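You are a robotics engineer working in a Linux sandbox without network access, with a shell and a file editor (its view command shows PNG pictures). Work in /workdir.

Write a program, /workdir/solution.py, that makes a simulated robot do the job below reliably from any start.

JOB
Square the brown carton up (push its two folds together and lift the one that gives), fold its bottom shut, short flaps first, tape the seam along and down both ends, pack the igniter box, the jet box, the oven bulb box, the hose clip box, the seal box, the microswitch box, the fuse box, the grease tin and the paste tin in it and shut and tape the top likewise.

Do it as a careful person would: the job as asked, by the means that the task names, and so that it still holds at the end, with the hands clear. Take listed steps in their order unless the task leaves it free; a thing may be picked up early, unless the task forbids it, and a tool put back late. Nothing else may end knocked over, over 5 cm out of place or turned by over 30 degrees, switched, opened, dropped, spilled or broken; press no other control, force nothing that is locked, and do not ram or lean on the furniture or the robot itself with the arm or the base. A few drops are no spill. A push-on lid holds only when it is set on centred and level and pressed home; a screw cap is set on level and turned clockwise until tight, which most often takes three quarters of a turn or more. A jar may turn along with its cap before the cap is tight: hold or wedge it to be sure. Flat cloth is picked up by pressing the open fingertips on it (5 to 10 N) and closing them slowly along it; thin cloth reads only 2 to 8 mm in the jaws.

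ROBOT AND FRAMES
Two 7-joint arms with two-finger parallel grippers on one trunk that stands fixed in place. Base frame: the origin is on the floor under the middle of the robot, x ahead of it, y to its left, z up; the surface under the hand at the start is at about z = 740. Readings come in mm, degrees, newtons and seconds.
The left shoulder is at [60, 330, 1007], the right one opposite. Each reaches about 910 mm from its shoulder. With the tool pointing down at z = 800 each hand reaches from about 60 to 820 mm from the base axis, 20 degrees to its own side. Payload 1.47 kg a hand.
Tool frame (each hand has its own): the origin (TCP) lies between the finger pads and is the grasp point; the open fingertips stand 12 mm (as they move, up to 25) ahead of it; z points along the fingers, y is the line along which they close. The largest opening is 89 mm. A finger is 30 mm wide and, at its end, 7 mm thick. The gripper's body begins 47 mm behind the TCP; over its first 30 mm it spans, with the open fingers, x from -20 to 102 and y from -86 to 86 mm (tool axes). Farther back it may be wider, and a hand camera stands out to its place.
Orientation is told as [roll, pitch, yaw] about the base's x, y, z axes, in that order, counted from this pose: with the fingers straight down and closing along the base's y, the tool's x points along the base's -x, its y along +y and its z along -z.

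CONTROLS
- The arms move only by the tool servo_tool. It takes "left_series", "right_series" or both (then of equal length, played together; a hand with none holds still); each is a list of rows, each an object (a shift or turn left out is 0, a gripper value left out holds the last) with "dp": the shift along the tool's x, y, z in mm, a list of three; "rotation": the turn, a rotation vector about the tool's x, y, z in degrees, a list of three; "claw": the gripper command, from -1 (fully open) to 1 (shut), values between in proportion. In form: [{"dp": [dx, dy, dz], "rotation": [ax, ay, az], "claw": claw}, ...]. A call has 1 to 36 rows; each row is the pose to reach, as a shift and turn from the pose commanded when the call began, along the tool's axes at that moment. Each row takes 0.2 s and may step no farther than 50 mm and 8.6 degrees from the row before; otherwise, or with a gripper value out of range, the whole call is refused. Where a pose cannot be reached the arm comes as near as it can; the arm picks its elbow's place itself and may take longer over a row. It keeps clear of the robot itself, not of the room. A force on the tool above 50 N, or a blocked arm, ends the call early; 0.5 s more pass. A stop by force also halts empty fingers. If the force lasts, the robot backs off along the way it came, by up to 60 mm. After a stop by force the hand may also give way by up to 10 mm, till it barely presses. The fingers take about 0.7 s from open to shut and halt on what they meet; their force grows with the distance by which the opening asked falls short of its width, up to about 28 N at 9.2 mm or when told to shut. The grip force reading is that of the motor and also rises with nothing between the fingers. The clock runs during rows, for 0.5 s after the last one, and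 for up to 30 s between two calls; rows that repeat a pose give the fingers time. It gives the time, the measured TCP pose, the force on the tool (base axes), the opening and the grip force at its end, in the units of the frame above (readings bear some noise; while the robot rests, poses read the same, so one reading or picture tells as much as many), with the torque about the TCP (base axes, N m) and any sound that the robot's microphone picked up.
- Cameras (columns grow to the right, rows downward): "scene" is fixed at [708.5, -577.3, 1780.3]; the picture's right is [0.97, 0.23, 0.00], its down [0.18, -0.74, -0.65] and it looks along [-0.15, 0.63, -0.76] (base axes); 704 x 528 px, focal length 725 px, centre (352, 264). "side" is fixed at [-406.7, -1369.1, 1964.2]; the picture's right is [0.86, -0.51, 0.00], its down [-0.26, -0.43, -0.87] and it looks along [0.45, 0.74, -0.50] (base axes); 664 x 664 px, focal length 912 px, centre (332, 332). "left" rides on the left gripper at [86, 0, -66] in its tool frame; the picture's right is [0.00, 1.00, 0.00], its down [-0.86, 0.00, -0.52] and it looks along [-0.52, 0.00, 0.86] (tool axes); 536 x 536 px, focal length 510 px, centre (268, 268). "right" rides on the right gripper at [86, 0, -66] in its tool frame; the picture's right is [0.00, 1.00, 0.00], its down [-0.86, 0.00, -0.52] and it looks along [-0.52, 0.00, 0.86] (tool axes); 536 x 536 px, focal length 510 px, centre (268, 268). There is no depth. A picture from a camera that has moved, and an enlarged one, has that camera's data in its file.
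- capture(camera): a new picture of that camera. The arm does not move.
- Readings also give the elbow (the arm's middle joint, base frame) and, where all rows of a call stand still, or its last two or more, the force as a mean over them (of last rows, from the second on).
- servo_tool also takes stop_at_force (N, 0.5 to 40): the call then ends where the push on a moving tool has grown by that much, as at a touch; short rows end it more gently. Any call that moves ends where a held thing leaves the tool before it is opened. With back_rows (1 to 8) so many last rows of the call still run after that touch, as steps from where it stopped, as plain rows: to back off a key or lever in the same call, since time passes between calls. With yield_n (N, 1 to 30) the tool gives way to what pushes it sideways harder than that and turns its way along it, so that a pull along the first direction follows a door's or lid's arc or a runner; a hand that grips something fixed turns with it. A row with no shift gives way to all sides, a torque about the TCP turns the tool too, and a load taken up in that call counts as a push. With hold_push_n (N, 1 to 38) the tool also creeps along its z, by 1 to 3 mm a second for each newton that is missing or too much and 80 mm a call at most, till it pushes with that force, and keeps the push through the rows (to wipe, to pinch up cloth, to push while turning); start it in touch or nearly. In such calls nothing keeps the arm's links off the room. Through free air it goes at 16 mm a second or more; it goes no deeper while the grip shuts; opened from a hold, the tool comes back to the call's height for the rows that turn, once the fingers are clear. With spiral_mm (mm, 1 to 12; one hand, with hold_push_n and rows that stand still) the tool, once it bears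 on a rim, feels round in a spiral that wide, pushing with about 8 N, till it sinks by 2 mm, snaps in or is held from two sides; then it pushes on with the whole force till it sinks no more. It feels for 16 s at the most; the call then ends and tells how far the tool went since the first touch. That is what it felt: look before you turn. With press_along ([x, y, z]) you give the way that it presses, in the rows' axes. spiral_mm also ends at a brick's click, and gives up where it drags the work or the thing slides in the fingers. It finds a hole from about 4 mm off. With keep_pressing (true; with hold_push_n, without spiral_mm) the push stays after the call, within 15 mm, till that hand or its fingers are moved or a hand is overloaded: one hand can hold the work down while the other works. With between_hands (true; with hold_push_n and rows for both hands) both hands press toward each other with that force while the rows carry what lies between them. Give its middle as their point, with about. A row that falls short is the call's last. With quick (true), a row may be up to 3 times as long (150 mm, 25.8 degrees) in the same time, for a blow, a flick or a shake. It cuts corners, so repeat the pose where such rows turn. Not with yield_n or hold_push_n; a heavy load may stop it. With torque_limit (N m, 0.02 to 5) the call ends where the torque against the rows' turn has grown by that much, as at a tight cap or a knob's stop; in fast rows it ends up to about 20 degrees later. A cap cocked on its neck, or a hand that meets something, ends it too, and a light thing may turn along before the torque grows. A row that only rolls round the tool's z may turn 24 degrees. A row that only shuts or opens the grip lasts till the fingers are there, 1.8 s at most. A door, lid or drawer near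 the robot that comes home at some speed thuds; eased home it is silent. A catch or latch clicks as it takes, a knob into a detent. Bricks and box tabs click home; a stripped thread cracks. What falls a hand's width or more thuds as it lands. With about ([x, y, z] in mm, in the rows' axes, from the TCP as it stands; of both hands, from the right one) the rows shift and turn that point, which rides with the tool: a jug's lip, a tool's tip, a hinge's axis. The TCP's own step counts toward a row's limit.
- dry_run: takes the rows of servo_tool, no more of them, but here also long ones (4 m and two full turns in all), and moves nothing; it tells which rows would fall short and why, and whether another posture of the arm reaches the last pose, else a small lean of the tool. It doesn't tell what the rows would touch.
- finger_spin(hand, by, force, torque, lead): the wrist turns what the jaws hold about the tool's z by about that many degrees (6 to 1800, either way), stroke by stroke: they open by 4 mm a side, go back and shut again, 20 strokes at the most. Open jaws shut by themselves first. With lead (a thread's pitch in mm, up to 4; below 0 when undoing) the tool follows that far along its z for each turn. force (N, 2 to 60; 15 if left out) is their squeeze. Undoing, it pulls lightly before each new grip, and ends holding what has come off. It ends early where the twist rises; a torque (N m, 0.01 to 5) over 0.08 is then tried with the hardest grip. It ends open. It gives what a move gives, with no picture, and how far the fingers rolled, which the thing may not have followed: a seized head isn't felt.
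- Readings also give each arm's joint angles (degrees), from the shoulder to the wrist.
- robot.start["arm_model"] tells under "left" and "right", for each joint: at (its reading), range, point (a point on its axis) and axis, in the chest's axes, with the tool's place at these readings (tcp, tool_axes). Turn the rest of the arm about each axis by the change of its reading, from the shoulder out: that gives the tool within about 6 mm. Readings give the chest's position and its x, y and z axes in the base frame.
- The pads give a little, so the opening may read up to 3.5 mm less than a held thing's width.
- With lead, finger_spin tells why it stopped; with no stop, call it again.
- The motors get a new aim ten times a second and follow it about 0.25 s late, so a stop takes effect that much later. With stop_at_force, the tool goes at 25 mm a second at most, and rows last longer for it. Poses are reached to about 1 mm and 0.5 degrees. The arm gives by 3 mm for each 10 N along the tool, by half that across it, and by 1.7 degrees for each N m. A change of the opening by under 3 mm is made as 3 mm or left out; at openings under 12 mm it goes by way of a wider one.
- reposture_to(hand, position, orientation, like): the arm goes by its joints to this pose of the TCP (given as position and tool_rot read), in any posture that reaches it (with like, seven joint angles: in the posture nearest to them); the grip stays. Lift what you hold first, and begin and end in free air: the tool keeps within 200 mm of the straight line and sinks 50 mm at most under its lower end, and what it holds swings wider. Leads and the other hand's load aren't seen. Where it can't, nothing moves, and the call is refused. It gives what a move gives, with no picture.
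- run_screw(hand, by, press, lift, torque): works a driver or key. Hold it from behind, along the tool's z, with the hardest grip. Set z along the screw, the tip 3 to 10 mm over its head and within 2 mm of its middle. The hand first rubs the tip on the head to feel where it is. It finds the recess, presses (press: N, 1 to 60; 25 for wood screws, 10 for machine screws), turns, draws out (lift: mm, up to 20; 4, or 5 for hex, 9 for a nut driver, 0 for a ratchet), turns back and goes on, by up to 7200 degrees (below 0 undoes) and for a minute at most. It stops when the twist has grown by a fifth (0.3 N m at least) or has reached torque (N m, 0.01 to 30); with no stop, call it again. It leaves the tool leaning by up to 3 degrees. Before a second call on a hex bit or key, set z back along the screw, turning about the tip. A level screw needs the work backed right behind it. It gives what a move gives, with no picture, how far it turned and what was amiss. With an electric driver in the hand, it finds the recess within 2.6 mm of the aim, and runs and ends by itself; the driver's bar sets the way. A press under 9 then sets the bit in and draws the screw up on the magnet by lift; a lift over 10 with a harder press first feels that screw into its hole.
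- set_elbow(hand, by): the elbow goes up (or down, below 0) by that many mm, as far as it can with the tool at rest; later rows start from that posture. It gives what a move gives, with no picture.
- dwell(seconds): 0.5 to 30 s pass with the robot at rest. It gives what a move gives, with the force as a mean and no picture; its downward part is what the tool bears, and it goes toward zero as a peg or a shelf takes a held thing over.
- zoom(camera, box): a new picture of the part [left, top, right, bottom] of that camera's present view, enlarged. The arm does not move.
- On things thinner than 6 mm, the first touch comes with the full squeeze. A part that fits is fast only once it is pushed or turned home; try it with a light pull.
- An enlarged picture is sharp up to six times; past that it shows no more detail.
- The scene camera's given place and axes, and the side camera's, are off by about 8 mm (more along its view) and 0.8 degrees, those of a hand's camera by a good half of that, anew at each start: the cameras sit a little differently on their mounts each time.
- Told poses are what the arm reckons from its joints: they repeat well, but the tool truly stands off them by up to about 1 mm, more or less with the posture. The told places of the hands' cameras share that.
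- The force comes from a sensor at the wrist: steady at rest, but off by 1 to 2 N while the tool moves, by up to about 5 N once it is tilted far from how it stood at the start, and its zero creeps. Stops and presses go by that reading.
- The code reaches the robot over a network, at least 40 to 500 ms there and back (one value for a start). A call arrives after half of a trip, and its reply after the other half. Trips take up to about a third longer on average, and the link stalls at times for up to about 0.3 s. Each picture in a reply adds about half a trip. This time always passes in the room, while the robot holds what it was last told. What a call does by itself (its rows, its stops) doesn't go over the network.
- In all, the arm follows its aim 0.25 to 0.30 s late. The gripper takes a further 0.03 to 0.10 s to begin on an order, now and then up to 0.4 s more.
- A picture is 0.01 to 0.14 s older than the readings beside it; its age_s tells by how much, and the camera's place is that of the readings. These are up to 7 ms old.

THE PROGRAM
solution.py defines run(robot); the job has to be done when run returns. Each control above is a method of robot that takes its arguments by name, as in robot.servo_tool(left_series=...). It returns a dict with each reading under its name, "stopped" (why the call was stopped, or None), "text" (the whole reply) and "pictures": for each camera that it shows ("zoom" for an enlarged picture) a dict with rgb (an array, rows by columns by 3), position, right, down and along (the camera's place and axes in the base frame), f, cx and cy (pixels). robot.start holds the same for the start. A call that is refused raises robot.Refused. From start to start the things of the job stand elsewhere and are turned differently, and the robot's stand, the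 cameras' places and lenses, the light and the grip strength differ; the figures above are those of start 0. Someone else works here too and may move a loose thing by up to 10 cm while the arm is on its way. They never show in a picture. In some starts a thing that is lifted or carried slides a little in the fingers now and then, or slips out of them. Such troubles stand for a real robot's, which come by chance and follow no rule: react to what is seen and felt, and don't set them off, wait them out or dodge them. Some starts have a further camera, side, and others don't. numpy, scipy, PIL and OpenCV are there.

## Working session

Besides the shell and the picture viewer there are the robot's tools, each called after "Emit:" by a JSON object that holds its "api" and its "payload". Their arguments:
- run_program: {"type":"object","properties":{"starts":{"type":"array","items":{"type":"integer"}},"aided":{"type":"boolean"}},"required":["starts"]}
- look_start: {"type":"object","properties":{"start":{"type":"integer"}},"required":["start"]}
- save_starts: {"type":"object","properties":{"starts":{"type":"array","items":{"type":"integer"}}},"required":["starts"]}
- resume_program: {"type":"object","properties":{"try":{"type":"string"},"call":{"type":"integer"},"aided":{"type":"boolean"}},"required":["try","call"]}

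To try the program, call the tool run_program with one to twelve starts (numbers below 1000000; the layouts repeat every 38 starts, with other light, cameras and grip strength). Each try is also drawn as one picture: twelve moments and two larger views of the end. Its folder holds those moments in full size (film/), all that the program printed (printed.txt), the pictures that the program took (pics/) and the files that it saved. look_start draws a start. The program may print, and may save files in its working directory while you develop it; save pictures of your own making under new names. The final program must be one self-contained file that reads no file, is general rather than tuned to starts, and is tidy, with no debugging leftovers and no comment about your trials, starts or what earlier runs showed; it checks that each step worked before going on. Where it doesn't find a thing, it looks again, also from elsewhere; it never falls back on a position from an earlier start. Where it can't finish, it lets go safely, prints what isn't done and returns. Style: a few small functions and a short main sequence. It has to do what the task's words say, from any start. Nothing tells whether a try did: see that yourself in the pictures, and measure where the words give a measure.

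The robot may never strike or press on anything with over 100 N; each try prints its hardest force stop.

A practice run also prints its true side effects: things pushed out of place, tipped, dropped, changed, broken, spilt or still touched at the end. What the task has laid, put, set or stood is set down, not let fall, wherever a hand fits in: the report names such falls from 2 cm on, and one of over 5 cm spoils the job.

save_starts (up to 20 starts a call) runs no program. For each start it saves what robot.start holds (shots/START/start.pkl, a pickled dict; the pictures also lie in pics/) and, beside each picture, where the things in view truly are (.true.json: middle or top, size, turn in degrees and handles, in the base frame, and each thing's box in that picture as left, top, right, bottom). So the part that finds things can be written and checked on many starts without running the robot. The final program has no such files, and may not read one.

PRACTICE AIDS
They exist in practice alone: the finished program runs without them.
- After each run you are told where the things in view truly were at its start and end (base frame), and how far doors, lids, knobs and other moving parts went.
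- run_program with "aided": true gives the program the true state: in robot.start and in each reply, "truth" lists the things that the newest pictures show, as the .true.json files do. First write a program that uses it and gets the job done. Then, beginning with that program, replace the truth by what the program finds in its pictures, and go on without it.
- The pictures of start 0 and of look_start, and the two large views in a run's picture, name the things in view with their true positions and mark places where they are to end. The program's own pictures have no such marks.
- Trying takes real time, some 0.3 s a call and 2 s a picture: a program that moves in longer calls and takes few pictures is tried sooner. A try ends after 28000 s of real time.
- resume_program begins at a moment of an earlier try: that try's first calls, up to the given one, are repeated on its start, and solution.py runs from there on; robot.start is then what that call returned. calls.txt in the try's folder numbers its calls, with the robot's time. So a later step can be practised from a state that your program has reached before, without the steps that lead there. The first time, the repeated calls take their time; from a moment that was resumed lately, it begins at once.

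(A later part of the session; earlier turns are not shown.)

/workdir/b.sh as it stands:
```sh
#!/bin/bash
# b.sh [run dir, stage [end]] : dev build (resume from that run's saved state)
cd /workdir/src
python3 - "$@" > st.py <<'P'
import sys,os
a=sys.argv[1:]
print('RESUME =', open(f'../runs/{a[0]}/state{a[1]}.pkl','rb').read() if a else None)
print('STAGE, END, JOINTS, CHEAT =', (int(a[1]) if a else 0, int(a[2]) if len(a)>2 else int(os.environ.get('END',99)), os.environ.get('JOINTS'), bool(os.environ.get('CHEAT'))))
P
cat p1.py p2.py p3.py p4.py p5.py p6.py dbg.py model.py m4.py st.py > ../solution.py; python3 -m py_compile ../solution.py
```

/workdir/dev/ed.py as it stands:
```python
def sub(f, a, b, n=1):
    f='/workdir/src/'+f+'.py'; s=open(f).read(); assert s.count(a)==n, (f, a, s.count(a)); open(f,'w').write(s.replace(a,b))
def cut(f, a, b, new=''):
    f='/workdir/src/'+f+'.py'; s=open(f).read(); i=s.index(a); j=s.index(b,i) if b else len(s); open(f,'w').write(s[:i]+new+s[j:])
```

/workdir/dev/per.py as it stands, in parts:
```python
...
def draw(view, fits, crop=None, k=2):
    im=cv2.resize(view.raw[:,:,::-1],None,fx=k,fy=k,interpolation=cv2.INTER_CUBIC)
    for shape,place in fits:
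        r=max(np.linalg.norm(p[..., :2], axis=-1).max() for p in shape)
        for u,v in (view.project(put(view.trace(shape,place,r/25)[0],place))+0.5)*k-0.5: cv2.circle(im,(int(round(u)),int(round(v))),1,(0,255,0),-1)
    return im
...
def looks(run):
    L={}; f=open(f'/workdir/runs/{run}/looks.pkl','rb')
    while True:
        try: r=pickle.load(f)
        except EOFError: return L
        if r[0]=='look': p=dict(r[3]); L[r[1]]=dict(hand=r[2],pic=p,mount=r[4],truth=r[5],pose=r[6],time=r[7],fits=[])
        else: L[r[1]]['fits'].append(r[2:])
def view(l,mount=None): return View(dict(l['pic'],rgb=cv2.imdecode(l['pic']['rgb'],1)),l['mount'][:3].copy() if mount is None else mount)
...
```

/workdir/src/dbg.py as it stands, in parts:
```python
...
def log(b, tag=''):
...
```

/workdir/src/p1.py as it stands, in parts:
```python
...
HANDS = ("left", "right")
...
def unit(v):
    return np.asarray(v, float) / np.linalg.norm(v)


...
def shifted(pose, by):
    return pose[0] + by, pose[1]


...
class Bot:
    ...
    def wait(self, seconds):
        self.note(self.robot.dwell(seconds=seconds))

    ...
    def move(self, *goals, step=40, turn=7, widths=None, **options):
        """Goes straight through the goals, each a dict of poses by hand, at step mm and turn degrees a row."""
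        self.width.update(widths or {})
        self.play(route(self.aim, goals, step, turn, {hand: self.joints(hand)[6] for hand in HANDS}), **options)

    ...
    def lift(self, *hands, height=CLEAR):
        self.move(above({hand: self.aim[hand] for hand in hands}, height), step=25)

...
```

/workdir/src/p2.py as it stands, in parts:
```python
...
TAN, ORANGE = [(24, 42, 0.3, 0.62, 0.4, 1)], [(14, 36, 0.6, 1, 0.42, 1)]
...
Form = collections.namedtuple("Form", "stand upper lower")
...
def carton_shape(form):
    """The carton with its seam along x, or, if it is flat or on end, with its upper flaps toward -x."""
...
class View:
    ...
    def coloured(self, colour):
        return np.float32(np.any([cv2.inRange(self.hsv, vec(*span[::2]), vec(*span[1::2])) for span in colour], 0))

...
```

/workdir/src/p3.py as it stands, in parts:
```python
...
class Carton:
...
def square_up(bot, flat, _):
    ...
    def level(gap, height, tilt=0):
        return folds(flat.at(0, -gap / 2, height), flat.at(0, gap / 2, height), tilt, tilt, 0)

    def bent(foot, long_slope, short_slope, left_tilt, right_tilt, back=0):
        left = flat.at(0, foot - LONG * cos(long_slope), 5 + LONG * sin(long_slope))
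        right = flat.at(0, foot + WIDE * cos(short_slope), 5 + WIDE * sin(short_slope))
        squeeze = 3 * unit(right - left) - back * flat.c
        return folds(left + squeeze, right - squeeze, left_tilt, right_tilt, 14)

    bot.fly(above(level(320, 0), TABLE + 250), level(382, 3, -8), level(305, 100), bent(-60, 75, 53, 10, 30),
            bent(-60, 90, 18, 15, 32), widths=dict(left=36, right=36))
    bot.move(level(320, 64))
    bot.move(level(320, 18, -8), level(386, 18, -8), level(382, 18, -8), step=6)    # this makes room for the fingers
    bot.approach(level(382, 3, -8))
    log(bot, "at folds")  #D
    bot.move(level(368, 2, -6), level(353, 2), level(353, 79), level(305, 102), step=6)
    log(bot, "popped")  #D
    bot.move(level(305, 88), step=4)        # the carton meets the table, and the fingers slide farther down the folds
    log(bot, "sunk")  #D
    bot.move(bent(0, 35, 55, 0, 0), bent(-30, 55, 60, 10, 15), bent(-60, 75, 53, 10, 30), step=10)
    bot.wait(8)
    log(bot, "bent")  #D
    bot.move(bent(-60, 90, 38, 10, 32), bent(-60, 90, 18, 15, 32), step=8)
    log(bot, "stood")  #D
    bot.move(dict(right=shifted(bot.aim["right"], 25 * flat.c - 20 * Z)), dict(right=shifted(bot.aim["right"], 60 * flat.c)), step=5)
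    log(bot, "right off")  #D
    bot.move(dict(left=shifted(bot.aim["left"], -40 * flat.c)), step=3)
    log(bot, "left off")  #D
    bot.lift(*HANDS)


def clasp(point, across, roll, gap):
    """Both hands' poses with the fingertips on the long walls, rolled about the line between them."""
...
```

Emit:
{"api": "run_program", "payload": {"starts": [13,1,21,23], "aided": true}}

```text
start 13: the program ran to its end; ended at 255 s after 112 calls; force stops 0; side effects: none; picture: runs/051_start13/film.png
truly, at the start (base frame, mm): brown carton middle [514.0, 51.0, 742.0], turned -73.0 degrees; igniter box middle [411.0, 352.0, 758.0], turned -129.0 degrees; brown carton inside top [472.0, 37.0, 818.0], turned -73.0 degrees; jet box middle [683.0, 301.0, 754.0], turned 154.0 degrees; oven bulb box middle [495.0, 399.0, 757.0], turned 70.0 degrees; hose clip box middle [808.0, 221.0, 756.0], turned 70.0 degrees; seal box middle [508.0, 315.0, 753.0], turned -11.0 degrees; microswitch box middle [609.0, 356.0, 755.0], turned 170.0 degrees; fuse box middle [534.0, 242.0, 752.0], turned -79.0 degrees; grease tin middle [662.0, 215.0, 756.0], turned 41.0 degrees; paste tin middle [829.0, 327.0, 756.0], turned 125.0 degrees; brown carton back bottom flap middle [474.0, -119.0, 751.0], turned to 0.0 degrees (shut 90.0, open 0.0); brown carton back wall middle [559.0, -92.0, 751.0], turned to 178.0 degrees (shut 90.0, open 0.0); brown carton right bottom flap middle [489.0, -151.0, 744.0], turned to -0.0 degrees (shut 90.0, open 0.0); brown carton front bottom flap middle [430.0, 24.0, 742.0], turned to 0.0 degrees (shut 90.0, open 0.0); brown carton left bottom flap middle [423.0, 59.0, 748.0], turned to 0.0 degrees (shut 90.0, open 0.0)
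truly, at the end (base frame, mm): brown carton middle [502.0, 197.0, 742.0], turned -76.0 degrees; igniter box middle [411.0, 352.0, 758.0], turned -129.0 degrees; brown carton inside top [459.0, 187.0, 818.0], turned -76.0 degrees; jet box middle [683.0, 301.0, 754.0], turned 154.0 degrees; oven bulb box middle [496.0, 416.0, 757.0], turned 83.0 degrees; hose clip box middle [808.0, 221.0, 756.0], turned 70.0 degrees; seal box middle [488.0, 371.0, 753.0], turned 14.0 degrees; microswitch box middle [610.0, 358.0, 755.0], turned 168.0 degrees; fuse box middle [521.0, 336.0, 752.0], turned -76.0 degrees; grease tin middle [662.0, 215.0, 756.0], turned 41.0 degrees; paste tin middle [829.0, 327.0, 756.0], turned 125.0 degrees; brown carton left wall middle [488.0, 254.0, 799.0], turned to 45.6 degrees (shut 90.0, open 0.0); brown carton left bottom flap middle [406.0, 234.0, 799.0], turned to 0.0 degrees (shut 90.0, open 0.0); brown carton left top flap middle [570.0, 275.0, 799.0], turned to 0.0 degrees (shut 90.0, open 0.0); brown carton back wall middle [528.0, 96.0, 853.0], turned to 134.4 degrees (shut 90.0, open 0.0); brown carton back bottom flap middle [441.0, 74.0, 853.0], turned to 0.2 degrees (shut 90.0, open 0.0)
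truly, parts that move: brown carton back bottom flap turns from 90 (shut) to 0 (open) degrees: 0 at the start, 0 to 0.2 on the way, 0.2 at the end; brown carton back wall turns from 90 (shut) to 0 (open) degrees: 178 at the start, 105.4 to 178 on the way, 134.4 at the end; brown carton right bottom flap turns from 90 (shut) to 0 (open) degrees: -0 at the start, -0 to -0 on the way, 0 at the end; brown carton front bottom flap turns from 90 (shut) to 0 (open) degrees: 0 at the start, 0 to 0 on the way, 0 at the end; brown carton left bottom flap turns from 90 (shut) to 0 (open) degrees: 0 at the start, 0 to 0 on the way, 0 at the end; brown carton right wall turns from 90 (shut) to 0 (open) degrees: 2 at the start, 2 to 135 on the way, 45.6 at the end; brown carton left top flap turns from 90 (shut) to 0 (open) degrees: 0 at the start, 0 to 0 on the way, 0 at the end; brown carton left wall turns from 90 (shut) to 0 (open) degrees: 2 at the start, 2 to 135 on the way, 45.6 at the end
Stopped, because the carton did not take the form that it should have. Not done: square the carton up, fold its bottom shut, tape its bottom, turn it upright, pack it, fold its top shut, tape its top

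start 1: the program ran to its end; ended at 1283 s after 633 calls; force stops 0; side effects: none; picture: runs/051_start1/film.png
truly, at the start (base frame, mm): brown carton middle [524.0, 95.0, 742.0], turned -90.0 degrees; igniter box middle [377.0, 377.0, 758.0], turned 87.0 degrees; brown carton inside top [479.0, 95.0, 818.0], turned -90.0 degrees; jet box middle [394.0, 248.0, 754.0], turned 171.0 degrees; oven bulb box middle [454.0, 370.0, 757.0], turned -134.0 degrees; hose clip box middle [516.0, 241.0, 756.0], turned 113.0 degrees; seal box middle [635.0, 257.0, 753.0], turned -21.0 degrees; microswitch box middle [759.0, 401.0, 755.0], turned -101.0 degrees; fuse box middle [618.0, 353.0, 752.0], turned -76.0 degrees; grease tin middle [731.0, 280.0, 756.0], turned 13.0 degrees; paste tin middle [732.0, 102.0, 756.0], turned -115.0 degrees; brown carton back bottom flap middle [435.0, -55.0, 751.0], turned to 0.0 degrees (shut 90.0, open 0.0); brown carton back wall middle [524.0, -55.0, 751.0], turned to 178.0 degrees (shut 90.0, open 0.0); brown carton right bottom flap middle [439.0, -90.0, 744.0], turned to -0.0 degrees (shut 90.0, open 0.0); brown carton right wall middle [524.0, -90.0, 744.0], turned to 2.0 degrees (shut 90.0, open 0.0); brown carton front bottom flap middle [435.0, 95.0, 742.0], turned to 0.0 degrees (shut 90.0, open 0.0)
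truly, at the end (base frame, mm): brown carton middle [562.0, 46.0, 792.0], turned -15.0 degrees; igniter box middle [531.0, 20.0, 764.0], turned 75.0 degrees; brown carton inside top [542.0, -28.0, 748.0], turned -15.0 degrees; jet box middle [579.0, -90.0, 761.0], turned -105.0 degrees; oven bulb box middle [509.0, -71.0, 763.0], turned -105.0 degrees; hose clip box middle [512.0, -23.0, 763.0], turned 76.0 degrees; seal box middle [605.0, 0.0, 760.0], turned -105.0 degrees; microswitch box middle [586.0, -43.0, 762.0], turned 76.0 degrees; fuse box middle [548.0, 17.0, 792.0], turned -105.0 degrees; grease tin middle [551.0, -30.0, 792.0], turned -93.0 degrees; paste tin middle [523.0, -75.0, 795.0], turned -35.0 degrees; red tape gun middle [541.0, -300.0, 769.0], turned 4.0 degrees; brown carton back top flap middle [534.0, -66.0, 843.0], turned to 90.3 degrees (shut 90.0, open 0.0); brown carton back wall middle [524.0, -103.0, 792.0], turned to 90.8 degrees (shut 90.0, open 0.0); brown carton front top flap middle [552.0, 9.0, 843.0], turned to 90.3 degrees (shut 90.0, open 0.0); brown carton left top flap middle [472.0, -9.0, 839.0], turned to 90.3 degrees (shut 90.0, open 0.0)
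truly, parts that move: brown carton back bottom flap turns from 90 (shut) to 0 (open) degrees: 0 at the start, 0 to 90.3 on the way, 90 at the end; brown carton back wall turns from 90 (shut) to 0 (open) degrees: 178 at the start, 67 to 178 on the way, 90.8 at the end; brown carton right bottom flap turns from 90 (shut) to 0 (open) degrees: -0 at the start, -0 to 148.2 on the way, 89.7 at the end; brown carton right wall turns from 90 (shut) to 0 (open) degrees: 2 at the start, 2 to 135 on the way, 89.2 at the end; brown carton front bottom flap turns from 90 (shut) to 0 (open) degrees: 0 at the start, 0 to 90.3 on the way, 90 at the end; brown carton left bottom flap turns from 90 (shut) to 0 (open) degrees: 0 at the start, 0 to 150.3 on the way, 89.7 at the end; brown carton left wall turns from 90 (shut) to 0 (open) degrees: 2 at the start, 2 to 135 on the way, 89.2 at the end; brown carton right top flap turns from 90 (shut) to 0 (open) degrees: -0 at the start, -0 to 144 on the way, 90.1 at the end

start 21: the program ran to its end; ended at 1395 s after 617 calls; force stops 0; side effects: none; picture: runs/051_start21/film.png
truly, at the start (base frame, mm): brown carton middle [519.0, 196.0, 742.0], turned -87.0 degrees; igniter box middle [405.0, 463.0, 758.0], turned 148.0 degrees; brown carton inside top [474.0, 194.0, 818.0], turned -87.0 degrees; jet box middle [425.0, 378.0, 754.0], turned -13.0 degrees; oven bulb box middle [544.0, 444.0, 757.0], turned 116.0 degrees; hose clip box middle [799.0, 437.0, 756.0], turned 69.0 degrees; seal box middle [549.0, 355.0, 753.0], turned 169.0 degrees; microswitch box middle [720.0, 152.0, 755.0], turned -120.0 degrees; fuse box middle [690.0, 466.0, 752.0], turned -16.0 degrees; grease tin middle [718.0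, 367.0, 756.0], turned 4.0 degrees; paste tin middle [715.0, 283.0, 756.0], turned 151.0 degrees; brown carton back bottom flap middle [438.0, 42.0, 751.0], turned to 0.0 degrees (shut 90.0, open 0.0); brown carton right bottom flap middle [444.0, 7.0, 744.0], turned to -0.0 degrees (shut 90.0, open 0.0); brown carton back wall middle [527.0, 47.0, 751.0], turned to 178.0 degrees (shut 90.0, open 0.0); brown carton right wall middle [529.0, 11.0, 744.0], turned to 2.0 degrees (shut 90.0, open 0.0); red tape gun middle [529.0, -134.0, 769.0], turned -3.0 degrees
truly, at the end (base frame, mm): brown carton middle [562.0, 149.0, 792.0], turned -15.0 degrees; igniter box middle [527.0, 125.0, 764.0], turned 76.0 degrees; brown carton inside top [542.0, 75.0, 748.0], turned -15.0 degrees; jet box middle [578.0, 17.0, 761.0], turned 76.0 degrees; oven bulb box middle [509.0, 34.0, 763.0], turned -104.0 degrees; hose clip box middle [511.0, 80.0, 763.0], turned 77.0 degrees; seal box middle [602.0, 106.0, 760.0], turned 76.0 degrees; microswitch box middle [584.0, 62.0, 763.0], turned 76.0 degrees; fuse box middle [546.0, 121.0, 792.0], turned -103.0 degrees; grease tin middle [549.0, 73.0, 792.0], turned -99.0 degrees; paste tin middle [525.0, 31.0, 795.0], turned -132.0 degrees; brown carton left top flap middle [473.0, 94.0, 839.0], turned to 90.3 degrees (shut 90.0, open 0.0); brown carton front top flap middle [552.0, 112.0, 843.0], turned to 90.3 degrees (shut 90.0, open 0.0); brown carton left wall middle [436.0, 103.0, 792.0], turned to 88.4 degrees (shut 90.0, open 0.0); red tape gun middle [525.0, -206.0, 769.0], turned -9.0 degrees; brown carton back top flap middle [536.0, 37.0, 843.0], turned to 90.3 degrees (shut 90.0, open 0.0)
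truly, parts that move: brown carton back bottom flap turns from 90 (shut) to 0 (open) degrees: 0 at the start, 0 to 90.4 on the way, 90 at the end; brown carton right bottom flap turns from 90 (shut) to 0 (open) degrees: -0 at the start, -0 to 151.5 on the way, 89.7 at the end; brown carton back wall turns from 90 (shut) to 0 (open) degrees: 178 at the start, 65.9 to 178 on the way, 91.6 at the end; brown carton right wall turns from 90 (shut) to 0 (open) degrees: 2 at the start, 2 to 135 on the way, 88.4 at the end; brown carton left bottom flap turns from 90 (shut) to 0 (open) degrees: 0 at the start, 0 to 149.6 on the way, 89.7 at the end; brown carton front bottom flap turns from 90 (shut) to 0 (open) degrees: 0 at the start, 0 to 90.3 on the way, 90.1 at the end; brown carton left wall turns from 90 (shut) to 0 (open) degrees: 2 at the start, 2 to 135 on the way, 88.4 at the end; brown carton left top flap turns from 90 (shut) to 0 (open) degrees: 0 at the start, 0 to 150.8 on the way, 90.3 at the end

start 23: the program ran to its end; ended at 1299 s after 607 calls; force stops 0; side effects: none; picture: runs/051_start23/film.png
truly, at the start (base frame, mm): brown carton middle [552.0, 202.0, 742.0], turned -94.0 degrees; igniter box middle [392.0, 485.0, 758.0], turned -84.0 degrees; brown carton inside top [508.0, 206.0, 818.0], turned -94.0 degrees; jet box middle [573.0, 351.0, 754.0], turned -85.0 degrees; oven bulb box middle [718.0, 427.0, 757.0], turned -147.0 degrees; hose clip box middle [403.0, 378.0, 756.0], turned 163.0 degrees; seal box middle [639.0, 445.0, 753.0], turned 159.0 degrees; microswitch box middle [740.0, 344.0, 755.0], turned -23.0 degrees; fuse box middle [492.0, 393.0, 752.0], turned -32.0 degrees; grease tin middle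 [493.0, 487.0, 756.0], turned -71.0 degrees; paste tin middle [737.0, 195.0, 756.0], turned 10.0 degrees; brown carton back wall middle [541.0, 53.0, 751.0], turned to 178.0 degrees (shut 90.0, open 0.0); brown carton right wall middle [538.0, 18.0, 744.0], turned to 2.0 degrees (shut 90.0, open 0.0); brown carton back bottom flap middle [452.0, 60.0, 751.0], turned to 0.0 degrees (shut 90.0, open 0.0); brown carton right bottom flap middle [453.0, 24.0, 744.0], turned to -0.0 degrees (shut 90.0, open 0.0); red tape gun middle [516.0, -130.0, 769.0], turned -3.0 degrees
truly, at the end (base frame, mm): brown carton middle [561.0, 158.0, 792.0], turned -15.0 degrees; igniter box middle [532.0, 135.0, 764.0], turned -105.0 degrees; brown carton inside top [542.0, 83.0, 748.0], turned -15.0 degrees; jet box middle [578.0, 26.0, 761.0], turned 75.0 degrees; oven bulb box middle [510.0, 43.0, 763.0], turned -105.0 degrees; hose clip box middle [513.0, 94.0, 762.0], turned 77.0 degrees; seal box middle [605.0, 117.0, 760.0], turned 75.0 degrees; microswitch box middle [586.0, 73.0, 762.0], turned -105.0 degrees; fuse box middle [548.0, 134.0, 793.0], turned -105.0 degrees; grease tin middle [552.0, 84.0, 793.0], turned -78.0 degrees; paste tin middle [524.0, 39.0, 795.0], turned 36.0 degrees; brown carton left top flap middle [470.0, 102.0, 839.0], turned to 90.1 degrees (shut 90.0, open 0.0); brown carton front top flap middle [552.0, 121.0, 843.0], turned to 90.3 degrees (shut 90.0, open 0.0); brown carton left wall middle [433.0, 112.0, 792.0], turned to 90.1 degrees (shut 90.0, open 0.0); red tape gun middle [508.0, -200.0, 769.0], turned -13.0 degrees; brown carton back top flap middle [531.0, 46.0, 843.0], turned to 90.3 degrees (shut 90.0, open 0.0)
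truly, parts that move: brown carton back wall turns from 90 (shut) to 0 (open) degrees: 178 at the start, 65.9 to 178 on the way, 89.9 at the end; brown carton right wall turns from 90 (shut) to 0 (open) degrees: 2 at the start, 2 to 135 on the way, 90.1 at the end; brown carton back bottom flap turns from 90 (shut) to 0 (open) degrees: 0 at the start, 0 to 90.3 on the way, 90 at the end; brown carton right bottom flap turns from 90 (shut) to 0 (open) degrees: -0 at the start, -0 to 150.9 on the way, 89.7 at the end; brown carton right top flap turns from 90 (shut) to 0 (open) degrees: -0 at the start, -0 to 144.1 on the way, 90 at the end; brown carton left bottom flap turns from 90 (shut) to 0 (open) degrees: 0 at the start, 0 to 150.4 on the way, 89.7 at the end; brown carton front bottom flap turns from 90 (shut) to 0 (open) degrees: 0 at the start, 0 to 90.3 on the way, 90.1 at the end; brown carton left top flap turns from 90 (shut) to 0 (open) degrees: 0 at the start, 0 to 149 on the way, 90.1 at the end
```

```bash
cd /workdir && python3 dev/sum.py 051
```

```text
===== 051_start1
0:see 4 carton ((0, 0), (0, 0)) 0.75 err 0.9 -6.4 0.1 | 0:#111 STOP  15, 0]/0 -15, 0]/0 (504, 49, 866, 179, 90) stopped in row 4 (right hand): the held thing left the tool; the commanded pose is now the measured one | 0:see 6 carton ((0, 0), (0, 0)) 0.60 err -2.1 -3.9 -0.1 | 0:see 6 close 0.6 vs 0.60 | 1:rest right_b=89 | 2:grip 24.2 | 2:LEN 62 61 | 3:see 18 close 0.77 vs 0.75 | 3:#509 STOP  18, 0]/0 -18, 0]/0 (512, 49, 792, -5, 90) stopped in row 4 (right hand): the held thing left the tool; the commanded pose is now the measured one | 4:missed | 4:see 38 paste tin  0.97 err -2.9 -6.1 0.0 | 5:rest right_t=87 | 6:see 53 close 0.95 vs 0.94 | 6:LEN 89 89
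last stage 6 
===== 051_start13
0:see 4 carton ((0, 0), (0, 0)) 0.74 err -13.2 47.4 1.1 | 0:see 5 carton ((0, 0), (0, 0)) 0.57 [536.  35. 157.] | 0:see 5 close 0.57 vs 0.54 | 0:see 6 close 0.65 vs 0.71 | 0:see 7 carton ((0, 0), (0, 0)) 0.55 [550.  25. 157.] | 0:see 7 close 0.55 vs 0.54 | 0:see 8 close 0.63 vs 0.69 | 0:see 9 carton ((0, 0), (0, 0)) 0.55 [532.  20. 173.] | 0:see 9 close 0.55 vs 0.55 | 0:see 10 close 0.63 vs 0.73 | 0:#243 TROUBLE FINAL the carton did not take the form that it should have back_wall=134
last stage 0 Stopped, because the carton did not take the form that it should have. Not done: square the carton up, fold its bottom shut, tape its bottom, turn it upright, pack it, fold its top shut, tape its top
===== 051_start21
0:see 4 carton ((0, 0), (0, 0)) 0.75 err 0.7 -6.7 -0.6 | 0:see 6 carton ((0, 0), (0, 0)) 0.58 err -2.0 -2.1 0.1 | 0:see 6 close 0.58 vs 0.57 | 0:see 7 close 0.63 vs 0.62 | 2:grip 28.2 | 2:LEN 65 54 | 3:#557 STOP  13, 0]/0 -15, 0]/0 (510, 151, 792, -6, 90) stopped in row 4 (right hand): the held thing left the tool; the commanded pose is now the measured one | 5:rest right_t=86 | 6:see 50 close 0.89 vs 0.89 | 6:LEN 89 89
last stage 6 
===== 051_start23
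0:see 3 tape gun  1.03 err 6.9 -5.2 -0.5 | 0:see 6 close 0.62 vs 0.62 | 2:see 9 tape gun  0.99 err 7.1 -2.6 -0.5 | 2:see 10 tape gun  0.98 err 7.1 1.0 0.1 | 2:grip 23.9 | 2:see 14 tape gun  0.99 err 5.7 -4.1 -0.5 | 2:LEN 74 57 | 4:missed | 5:#1004 short rest right_t=86 back_t=-61 front_t=-61 ELB[154.0, 425.1, 1272.9][250.0, -198.1, 1195.0] (540, 159, 792, -5, 90) | 6:see 51 close 0.91 vs 0.91 | 6:see 52 tape gun  0.98 err 6.9 -3.7 -0.2 | 6:see 53 tape gun  0.98 err 6.9 1.4 -0.1 | 6:see 57 tape gun  0.97 err 6.0 -4.0 0.0 | 6:LEN 89 89
last stage 6 
```

```bash
cd /workdir && head -24 runs/051_start13/log.txt | cut -c1-220; head -16 runs/051_start1/log.txt | cut -c1-200; grep -h "left off" runs/051_start2*/log.txt | head -8 | cut -c1-200; grep "see 6\|see 7" runs/051_start21/log.txt
```

```text
   see 1 carton  1.09 err 3.6 -4.4 1.0
   see 2 carton ((0, 0), (0, 0)) 1.02 err 1.1 -3.3 0.9
   see 3 tape gun  1.11 err 1.0 0.7 -0.0
== stage 0 at 25.6
#43 at folds F 0,-0,-0 | -1,-1,4 left_wall=2 right_wall=2 (514, 51, 742, -73, 0)
#49 popped F -1,4,0 | 1,-4,0 left_wall=70 right_wall=70 back_wall=110 (524, 30, 792, -71, 27)
#50 sunk F -4,13,4 | 4,-10,7 left_wall=63 right_wall=63 back_wall=117 ERR-l[0, 7, 1]/1 ERR-r[5, -7, 6]/1 (524, 33, 785, -72, 24)
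#64 bent F -1,4,3 | 2,-4,-4 right_wall=135 left_wall=135 (521, 43, 843, -69, 67)
#68 stood F -0,0,-0 | -0,-0,-1 right_wall=116 left_wall=116 (529, 20, 853, -72, 85)
#72 right off F -0,0,-0 | 0,-0,-2 right_wall=100 left_wall=100 (539, -7, 844, -73, 69)
#76 left off F -0,-0,-0 | -0,0,-1 back_wall=105 right_wall=75 (519, 75, 742, -73, 0)
   see 4 carton ((0, 0), (0, 0)) 0.74 err -13.2 47.4 1.1
   see 4 carton ((0, 0), (0, 0)) 0.70 err 18.6 -48.2 0.2
#112 clasped 29 F 0,0,0 | -0,-0,0 back_wall=141 right_wall=39 left_wall=39 (515, 150, 742, -75, 0)
#118 rolled F -0,0,1 | -0,1,-0 back_wall=144 right_wall=36 (507, 180, 742, -76, 0)
#120 down F -0,-0,1 | -0,0,-1 back_wall=150 right_wall=30 (507, 180, 742, -76, 0)
   see 5 carton ((0, 0), (0, 0)) 0.57 [536.  35. 157.]
   see 5 carton ((0, 0), (0, 0)) 0.54 [466.  29. 204.]
   see 6 carton ((0, 0), (0, 0)) 0.65 [539.  66. 193.]
   see 6 carton ((0, 0), (0, 0)) 0.71 [529.  64. 194.]
#163 clasped 29 F 0,0,0 | -0,0,-0 right_wall=38 back_wall=142 left_wall=38 
#170 rolled F -0,0,1 | 0,1,0 back_wall=144 right_wall=36 
#172 down F 0,-0,1 | -1,0,-0 back_wall=150 right_wall=30 
   see 7 carton ((0, 0), (0, 0)) 0.55 [550.  25. 157.]
   see 1 carton  1.01 err -3.2 -3.7 -0.2
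   see 2 carton ((0, 0), (0, 0)) 0.94 err 0.8 -2.7 0.2
   see 3 tape gun  1.09 err 1.4 0.8 -0.6
== stage 0 at 23.2
#38 at folds F 0,-0,-0 | -0,-0,0 left_wall=2 right_wall=2 (524, 95, 742, -90, 0)
#44 popped F 0,4,0 | 0,-4,0 left_wall=70 right_wall=70 back_wall=110 (525, 73, 792, -89, 27)
#45 sunk F 1,8,2 | -0,-8,4 left_wall=66 right_wall=66 back_wall=114 ERR-l[1, 6, 2]/1 (525, 75, 786, -90, 24)
#58 bent F 0,1,-0 | 0,-1,-1 right_wall=135 left_wall=135 (524, 91, 847, -89, 70)
#62 stood F 0,0,-0 | 0,-1,-1 right_wall=113 left_wall=113 back_wall=67 (524, 77, 853, 84, 95)
#66 right off F 0,0,-0 | 0,-0,0 back_wall=80 left_wall=100 (524, 86, 852, 90, 100)
#70 left off F 0,0,-0 | 0,-0,0  (524, 100, 853, 90, 92)
   see 4 carton ((0, 0), (0, 0)) 0.75 err 0.9 -6.4 0.1
   see 4 carton ((0, 0), (0, 0)) 0.56 err -127.6 -110.9 27.0
#102 clasped 27 F 0,8,1 | -0,-8,1  (524, 95, 853, 91, 92)
#108 rolled F 0,11,-1 | 0,-11,-0  ERR-l[2, 6, -2]/0 (507, 50, 882, 178, 91)
#110 down F -1,11,1 | -0,-11,4  (507, 50, 868, 179, 90)
#75 left off F 0,-0,0 | 0,0,0 back_wall=87 left_wall=93 right_wall=93 (519, 174, 853, 94, 93)
#349 left off F 0,-0,0 | 1,-0,4  (559, 146, 866, 165, 90)
#1263 left off F -0,0,1 | 1,0,4  (560, 150, 792, -15, 90)
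#75 left off F 0,-0,0 | 1,-0,1  (551, 192, 853, 86, 92)
#335 left off F 0,-0,-0 | 2,-1,5  (561, 158, 866, 165, 90)
#1172 left off F 0,-0,-0 | 3,-1,5  (558, 159, 792, -15, 90)
   see 6 carton ((0, 0), (0, 0)) 0.58 err -2.0 -2.1 0.1
   see 6 carton ((0, 0), (0, 0)) 0.57 err 0.4 -2.8 0.3
   see 7 carton ((0, 0), (0, 0)) 0.63 err -3.7 1.0 -0.2
   see 7 carton ((0, 0), (0, 0)) 0.62 err -4.2 0.8 -0.1
```

View /workdir/runs/051_start13/film.png

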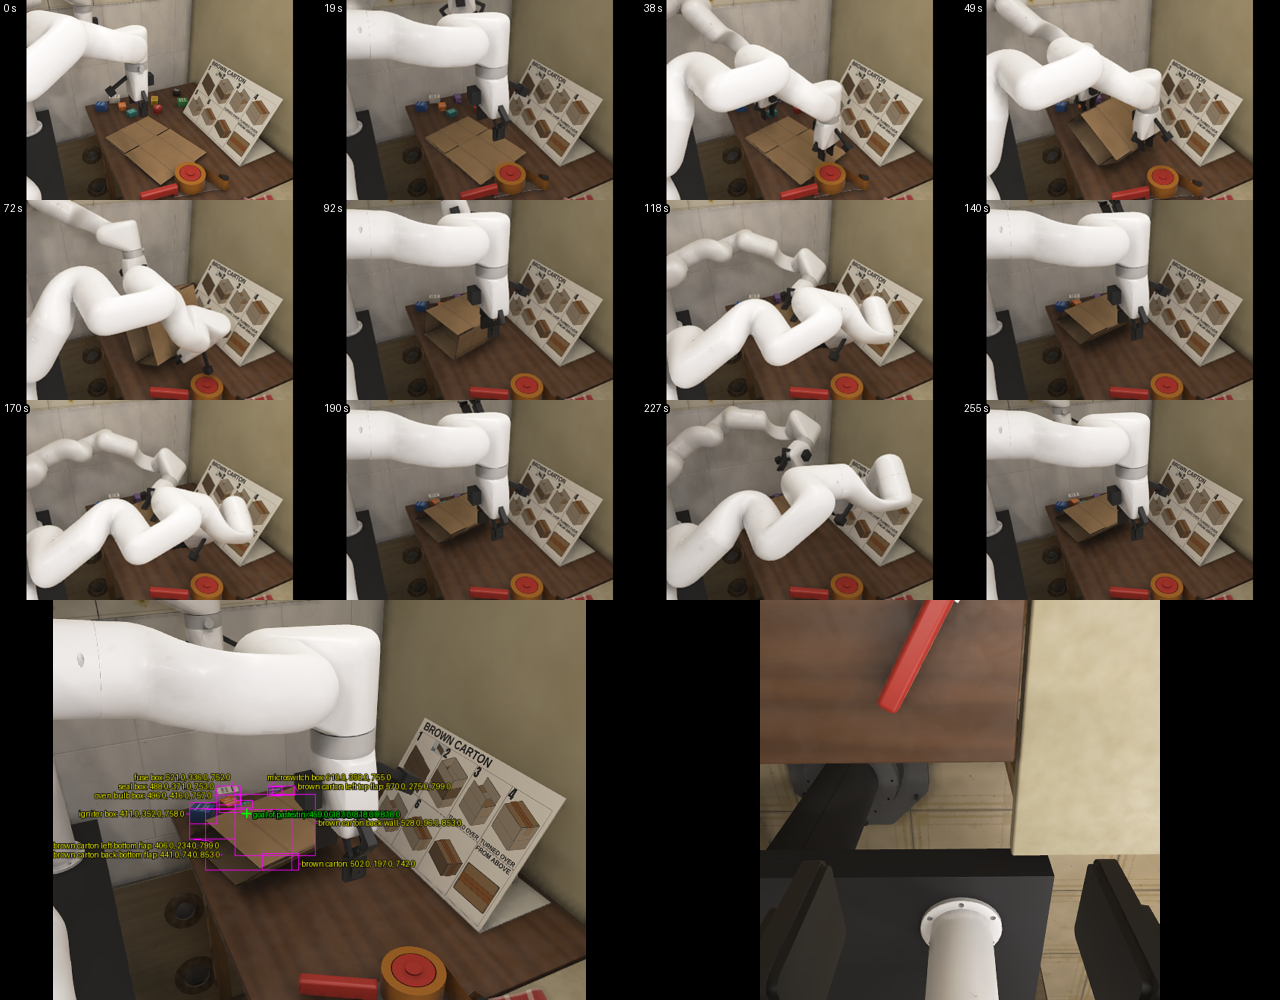

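```bash
cd /workdir && python3 - <<'E'
import sys; sys.path.insert(0,'dev')
from ed import *
sub('p3','''    def bent(foot, long_slope, short_slope, left_tilt, right_tilt, back=0):''','''    def bent(foot, long_slope, short_slope, left_tilt, right_tilt):''')
sub('p3','''3 * unit(right - left) - back * flat.c''','''3 * unit(right - left)''')
sub('p3','''level(305, 100), bent(-60, 75, 53, 10, 30),
            bent(-60, 90, 18, 15, 32), widths''','''level(305, 100), bent(-100, 75, 53, 10, 30),
            bent(-65, 82, 7, 15, 18), widths''')
cut('p3','''    bot.move(bent(0, 35, 55, 0, 0)''','''    bot.lift(*HANDS)


def clasp''','''    bot.move(bent(0, 35, 55, 0, 0), bent(-45, 55, 60, 10, 15), bent(-100, 75, 53, 10, 30), step=10)
    bot.wait(8)
    log(bot, "bent")  #D
    bot.move(bent(-75, 88, 38, 10, 30), step=8)
    log(bot, "38")  #D
    bot.move(bent(-65, 88, 20, 15, 28), step=8)
    log(bot, "20")  #D
    bot.move(bent(-65, 82, 7, 15, 18), step=8)
    log(bot, "stood")  #D
    bot.move(dict(left=shifted(bot.aim["left"], -45 * flat.c - 12 * Z), right=shifted(bot.aim["right"], 45 * flat.c)), step=3)
    log(bot, "off")  #D
''')
E
sed -n 48,72p src/p3.py; cat dev/ed.py dev/per.py; cat dev/sh.py
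```

```text
def square_up(bot, flat, _):
    """Pushes the folds together till the carton opens, bends it past square and stands it on a short wall."""
    def folds(left, right, left_tilt, right_tilt, depth):
        corner = vec(-15, 0, tip(36) - depth)
        return dict(left=placed(left, leaning(flat.c, left_tilt), corner),
                    right=placed(right, leaning(-flat.c, right_tilt), corner))

    def level(gap, height, tilt=0):
        return folds(flat.at(0, -gap / 2, height), flat.at(0, gap / 2, height), tilt, tilt, 0)

    def bent(foot, long_slope, short_slope, left_tilt, right_tilt):
        left = flat.at(0, foot - LONG * cos(long_slope), 5 + LONG * sin(long_slope))
        right = flat.at(0, foot + WIDE * cos(short_slope), 5 + WIDE * sin(short_slope))
        squeeze = 3 * unit(right - left)
        return folds(left + squeeze, right - squeeze, left_tilt, right_tilt, 14)

    bot.fly(above(level(320, 0), TABLE + 250), level(382, 3, -8), level(305, 100), bent(-100, 75, 53, 10, 30),
            bent(-65, 82, 7, 15, 18), widths=dict(left=36, right=36))
    bot.move(level(320, 64))
    bot.move(level(320, 18, -8), level(386, 18, -8), level(382, 18, -8), step=6)    # this makes room for the fingers
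    bot.approach(level(382, 3, -8))
    log(bot, "at folds")  #D
    bot.move(level(368, 2, -6), level(353, 2), level(353, 79), level(305, 102), step=6)
    log(bot, "popped")  #D
def sub(f, a, b, n=1):
    f='/workdir/src/'+f+'.py'; s=open(f).read(); assert s.count(a)==n, (f, a, s.count(a)); open(f,'w').write(s.replace(a,b))
def cut(f, a, b, new=''):
    f='/workdir/src/'+f+'.py'; s=open(f).read(); i=s.index(a); j=s.index(b,i) if b else len(s); open(f,'w').write(s[:i]+new+s[j:])
import sys, json, time; sys.path.insert(0,'/workdir/dev')
import tools
exec(open('/workdir/src/p1.py').read()+open('/workdir/src/p2.py').read())
np.set_printoptions(precision=1,suppress=True,linewidth=200)
def draw(view, fits, crop=None, k=2):
    im=cv2.resize(view.raw[:,:,::-1],None,fx=k,fy=k,interpolation=cv2.INTER_CUBIC)
    for shape,place in fits:
        r=max(np.linalg.norm(p[..., :2], axis=-1).max() for p in shape)
        for u,v in (view.project(put(view.trace(shape,place,r/25)[0],place))+0.5)*k-0.5: cv2.circle(im,(int(round(u)),int(round(v))),1,(0,255,0),-1)
    return im
def things(f): return {t['name']:t for t in json.load(open(f[:-4]+'.true.json'))['things']}
import pickle
def looks(run):
    L={}; f=open(f'/workdir/runs/{run}/looks.pkl','rb')
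    while True:
        try: r=pickle.load(f)
        except EOFError: return L
        if r[0]=='look': p=dict(r[3]); L[r[1]]=dict(hand=r[2],pic=p,mount=r[4],truth=r[5],pose=r[6],time=r[7],fits=[])
        else: L[r[1]]['fits'].append(r[2:])
def view(l,mount=None): return View(dict(l['pic'],rgb=cv2.imdecode(l['pic']['rgb'],1)),l['mount'][:3].copy() if mount is None else mount)
def true_mount(L,hand='left'):
    """mount from items at their true places"""
    V=[]
    for l in L.values():
        if l['hand']!=hand: continue
        v=None
        for name,form,score,place,t in l['fits']:
            if 'box' in name and t is not None and score>1.1 and abs(place-t).max()<9:
                v=v or view(l); V.append((v,v.snap(item_shape(name),place,2),t))
    r=least_squares(lambda m:np.concatenate([v.misses(p,t,m) for v,p,t in V]),np.zeros(6),loss='soft_l1',f_scale=.7)
    return r.x,np.abs(r.fun).mean(),len(V)
from per import *
# sh.py run cols size k...
L=looks(sys.argv[1]); n=int(sys.argv[2]); S=int(sys.argv[3]); ims=[]
for k in sys.argv[4:]:
    im=cv2.resize(cv2.imdecode(L[int(k)]['pic']['rgb'],1)[:,:,::-1],(S,S),interpolation=cv2.INTER_AREA); cv2.putText(im,k,(4,16),0,.55,(0,255,255),2); ims.append(im)
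ims+=[0*ims[0]]*(-len(ims)%n); cv2.imwrite('/workdir/v/a.png',np.vstack([np.hstack(ims[i:i+n]) for i in range(0,len(ims),n)]))
```

```bash
cd /workdir && END=0 ./b.sh && cat > v/t1.py <<'E'
import sys; sys.path.insert(0,'/workdir/dev')
from per import *
ims=[]
for run,k in (('051_start21',6),('051_start21',7),('051_start13',4),('051_start21',4)):
    L=looks(run); l=L[k]; v=view(l); name,form,score,place,t=l['fits'][0]
    im=draw(v,[(carton_shape(Form(*form)),place)],k=1)
    m=cv2.cvtColor((v.coloured(TAN)*255).astype('uint8'),cv2.COLOR_GRAY2BGR)
    ims.append(np.vstack([cv2.resize(im,(400,400)),cv2.resize(m,(400,400))]))
cv2.imwrite('v/a.png',np.hstack(ims))
E
python3 v/t1.py
```

```text
(no output)
```

View /workdir/v/a.png

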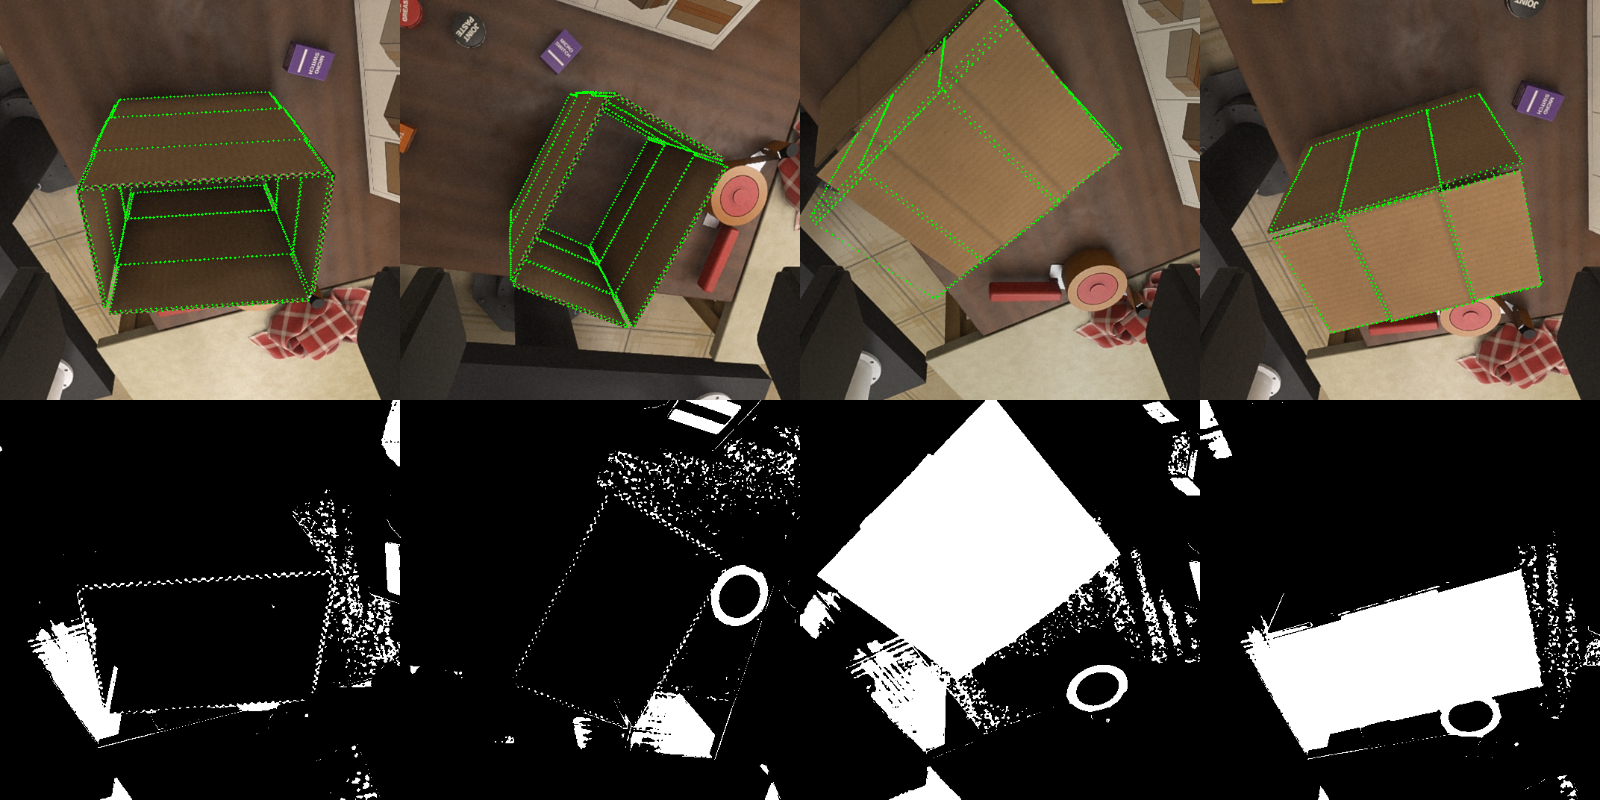

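Emit:
{"api": "run_program", "payload": {"starts": [13,21], "aided": true}}

```text
start 13: the program ran to its end; ended at 196 s after 85 calls; force stops 0; side effects: none; picture: runs/052_start13/film.png
truly, at the start (base frame, mm): brown carton middle [514.0, 51.0, 742.0], turned -73.0 degrees; igniter box middle [411.0, 352.0, 758.0], turned -129.0 degrees; brown carton inside top [472.0, 37.0, 818.0], turned -73.0 degrees; jet box middle [683.0, 301.0, 754.0], turned 154.0 degrees; oven bulb box middle [495.0, 399.0, 757.0], turned 70.0 degrees; hose clip box middle [808.0, 221.0, 756.0], turned 70.0 degrees; seal box middle [508.0, 315.0, 753.0], turned -11.0 degrees; microswitch box middle [609.0, 356.0, 755.0], turned 170.0 degrees; fuse box middle [534.0, 242.0, 752.0], turned -79.0 degrees; grease tin middle [662.0, 215.0, 756.0], turned 41.0 degrees; paste tin middle [829.0, 327.0, 756.0], turned 125.0 degrees; brown carton back bottom flap middle [474.0, -119.0, 751.0], turned to 0.0 degrees (shut 90.0, open 0.0); brown carton back wall middle [559.0, -92.0, 751.0], turned to 178.0 degrees (shut 90.0, open 0.0); brown carton right bottom flap middle [489.0, -151.0, 744.0], turned to -0.0 degrees (shut 90.0, open 0.0); brown carton front bottom flap middle [430.0, 24.0, 742.0], turned to 0.0 degrees (shut 90.0, open 0.0); brown carton left bottom flap middle [423.0, 59.0, 748.0], turned to 0.0 degrees (shut 90.0, open 0.0)
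truly, at the end (base frame, mm): brown carton middle [563.0, 5.0, 866.0], turned 165.0 degrees; igniter box middle [411.0, 352.0, 758.0], turned -129.0 degrees; brown carton inside top [543.0, -70.0, 911.0], turned 165.0 degrees; jet box middle [683.0, 301.0, 754.0], turned 154.0 degrees; oven bulb box middle [495.0, 399.0, 757.0], turned 70.0 degrees; hose clip box middle [808.0, 221.0, 756.0], turned 70.0 degrees; seal box middle [508.0, 315.0, 753.0], turned -11.0 degrees; microswitch box middle [609.0, 356.0, 755.0], turned 170.0 degrees; fuse box middle [534.0, 242.0, 752.0], turned -79.0 degrees; grease tin middle [662.0, 215.0, 756.0], turned 41.0 degrees; paste tin middle [829.0, 327.0, 756.0], turned 125.0 degrees; brown carton back bottom flap middle [517.0, -142.0, 955.0], turned to 0.0 degrees (shut 90.0, open 0.0); brown carton back wall middle [517.0, -142.0, 866.0], turned to 92.6 degrees (shut 90.0, open 0.0); brown carton right bottom flap middle [432.0, -40.0, 951.0], turned to 0.0 degrees (shut 90.0, open 0.0); brown carton left bottom flap middle [648.0, -98.0, 951.0], turned to 0.0 degrees (shut 90.0, open 0.0); brown carton front bottom flap middle [563.0, 4.0, 955.0], turned to 0.4 degrees (shut 90.0, open 0.0)
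truly, parts that move: brown carton back bottom flap turns from 90 (shut) to 0 (open) degrees: 0 at the start, 0 to 0 on the way, 0 at the end; brown carton back wall turns from 90 (shut) to 0 (open) degrees: 178 at the start, 48 to 178 on the way, 92.6 at the end; brown carton right bottom flap turns from 90 (shut) to 0 (open) degrees: -0 at the start, -0 to -0 on the way, 0 at the end; brown carton front bottom flap turns from 90 (shut) to 0 (open) degrees: 0 at the start, 0 to 0.4 on the way, 0.4 at the end; brown carton left bottom flap turns from 90 (shut) to 0 (open) degrees: 0 at the start, 0 to 0 on the way, 0 at the end; brown carton right wall turns from 90 (shut) to 0 (open) degrees: 2 at the start, 2 to 134.3 on the way, 87.4 at the end; brown carton left top flap turns from 90 (shut) to 0 (open) degrees: 0 at the start, 0 to 0 on the way, 0 at the end; brown carton left wall turns from 90 (shut) to 0 (open) degrees: 2 at the start, 2 to 134.3 on the way, 87.8 at the end

start 21: the program ran to its end; ended at 186 s after 77 calls; force stops 0; side effects: none; picture: runs/052_start21/film.png
truly, at the start (base frame, mm): brown carton middle [519.0, 196.0, 742.0], turned -87.0 degrees; igniter box middle [405.0, 463.0, 758.0], turned 148.0 degrees; brown carton inside top [474.0, 194.0, 818.0], turned -87.0 degrees; jet box middle [425.0, 378.0, 754.0], turned -13.0 degrees; oven bulb box middle [544.0, 444.0, 757.0], turned 116.0 degrees; hose clip box middle [799.0, 437.0, 756.0], turned 69.0 degrees; seal box middle [549.0, 355.0, 753.0], turned 169.0 degrees; microswitch box middle [720.0, 152.0, 755.0], turned -120.0 degrees; fuse box middle [690.0, 466.0, 752.0], turned -16.0 degrees; grease tin middle [718.0, 367.0, 756.0], turned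 4.0 degrees; paste tin middle [715.0, 283.0, 756.0], turned 151.0 degrees; brown carton back bottom flap middle [438.0, 42.0, 751.0], turned to 0.0 degrees (shut 90.0, open 0.0); brown carton right bottom flap middle [444.0, 7.0, 744.0], turned to -0.0 degrees (shut 90.0, open 0.0); brown carton back wall middle [527.0, 47.0, 751.0], turned to 178.0 degrees (shut 90.0, open 0.0); brown carton right wall middle [529.0, 11.0, 744.0], turned to 2.0 degrees (shut 90.0, open 0.0); red tape gun middle [529.0, -134.0, 769.0], turned -3.0 degrees
truly, at the end (base frame, mm): brown carton middle [561.0, 149.0, 866.0], turned 165.0 degrees; igniter box middle [405.0, 463.0, 758.0], turned 148.0 degrees; brown carton inside top [541.0, 74.0, 911.0], turned 165.0 degrees; jet box middle [425.0, 378.0, 754.0], turned -13.0 degrees; oven bulb box middle [544.0, 444.0, 757.0], turned 116.0 degrees; hose clip box middle [799.0, 437.0, 756.0], turned 69.0 degrees; seal box middle [498.0, 363.0, 753.0], turned 172.0 degrees; microswitch box middle [720.0, 152.0, 755.0], turned -120.0 degrees; fuse box middle [690.0, 466.0, 752.0], turned -16.0 degrees; grease tin middle [718.0, 367.0, 756.0], turned 4.0 degrees; paste tin middle [715.0, 283.0, 756.0], turned 151.0 degrees; brown carton front bottom flap middle [561.0, 149.0, 955.0], turned to -0.0 degrees (shut 90.0, open 0.0); brown carton right bottom flap middle [433.0, 104.0, 951.0], turned to 0.0 degrees (shut 90.0, open 0.0); brown carton right wall middle [433.0, 103.0, 866.0], turned to 89.5 degrees (shut 90.0, open 0.0); brown carton back bottom flap middle [520.0, 0.0, 955.0], turned to 0.0 degrees (shut 90.0, open 0.0); brown carton left bottom flap middle [649.0, 45.0, 951.0], turned to 0.0 degrees (shut 90.0, open 0.0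)
truly, parts that move: brown carton back bottom flap turns from 90 (shut) to 0 (open) degrees: 0 at the start, 0 to 0 on the way, 0 at the end; brown carton right bottom flap turns from 90 (shut) to 0 (open) degrees: -0 at the start, -0 to -0 on the way, 0 at the end; brown carton back wall turns from 90 (shut) to 0 (open) degrees: 178 at the start, 48 to 178 on the way, 90.5 at the end; brown carton right wall turns from 90 (shut) to 0 (open) degrees: 2 at the start, 2 to 135 on the way, 89.5 at the end; brown carton left bottom flap turns from 90 (shut) to 0 (open) degrees: 0 at the start, 0 to 0 on the way, 0 at the end; brown carton front bottom flap turns from 90 (shut) to 0 (open) degrees: 0 at the start, 0 to 0 on the way, -0 at the end; brown carton left wall turns from 90 (shut) to 0 (open) degrees: 2 at the start, 2 to 135 on the way, 89.5 at the end; brown carton left top flap turns from 90 (shut) to 0 (open) degrees: 0 at the start, 0 to 0 on the way, 0 at the end
```

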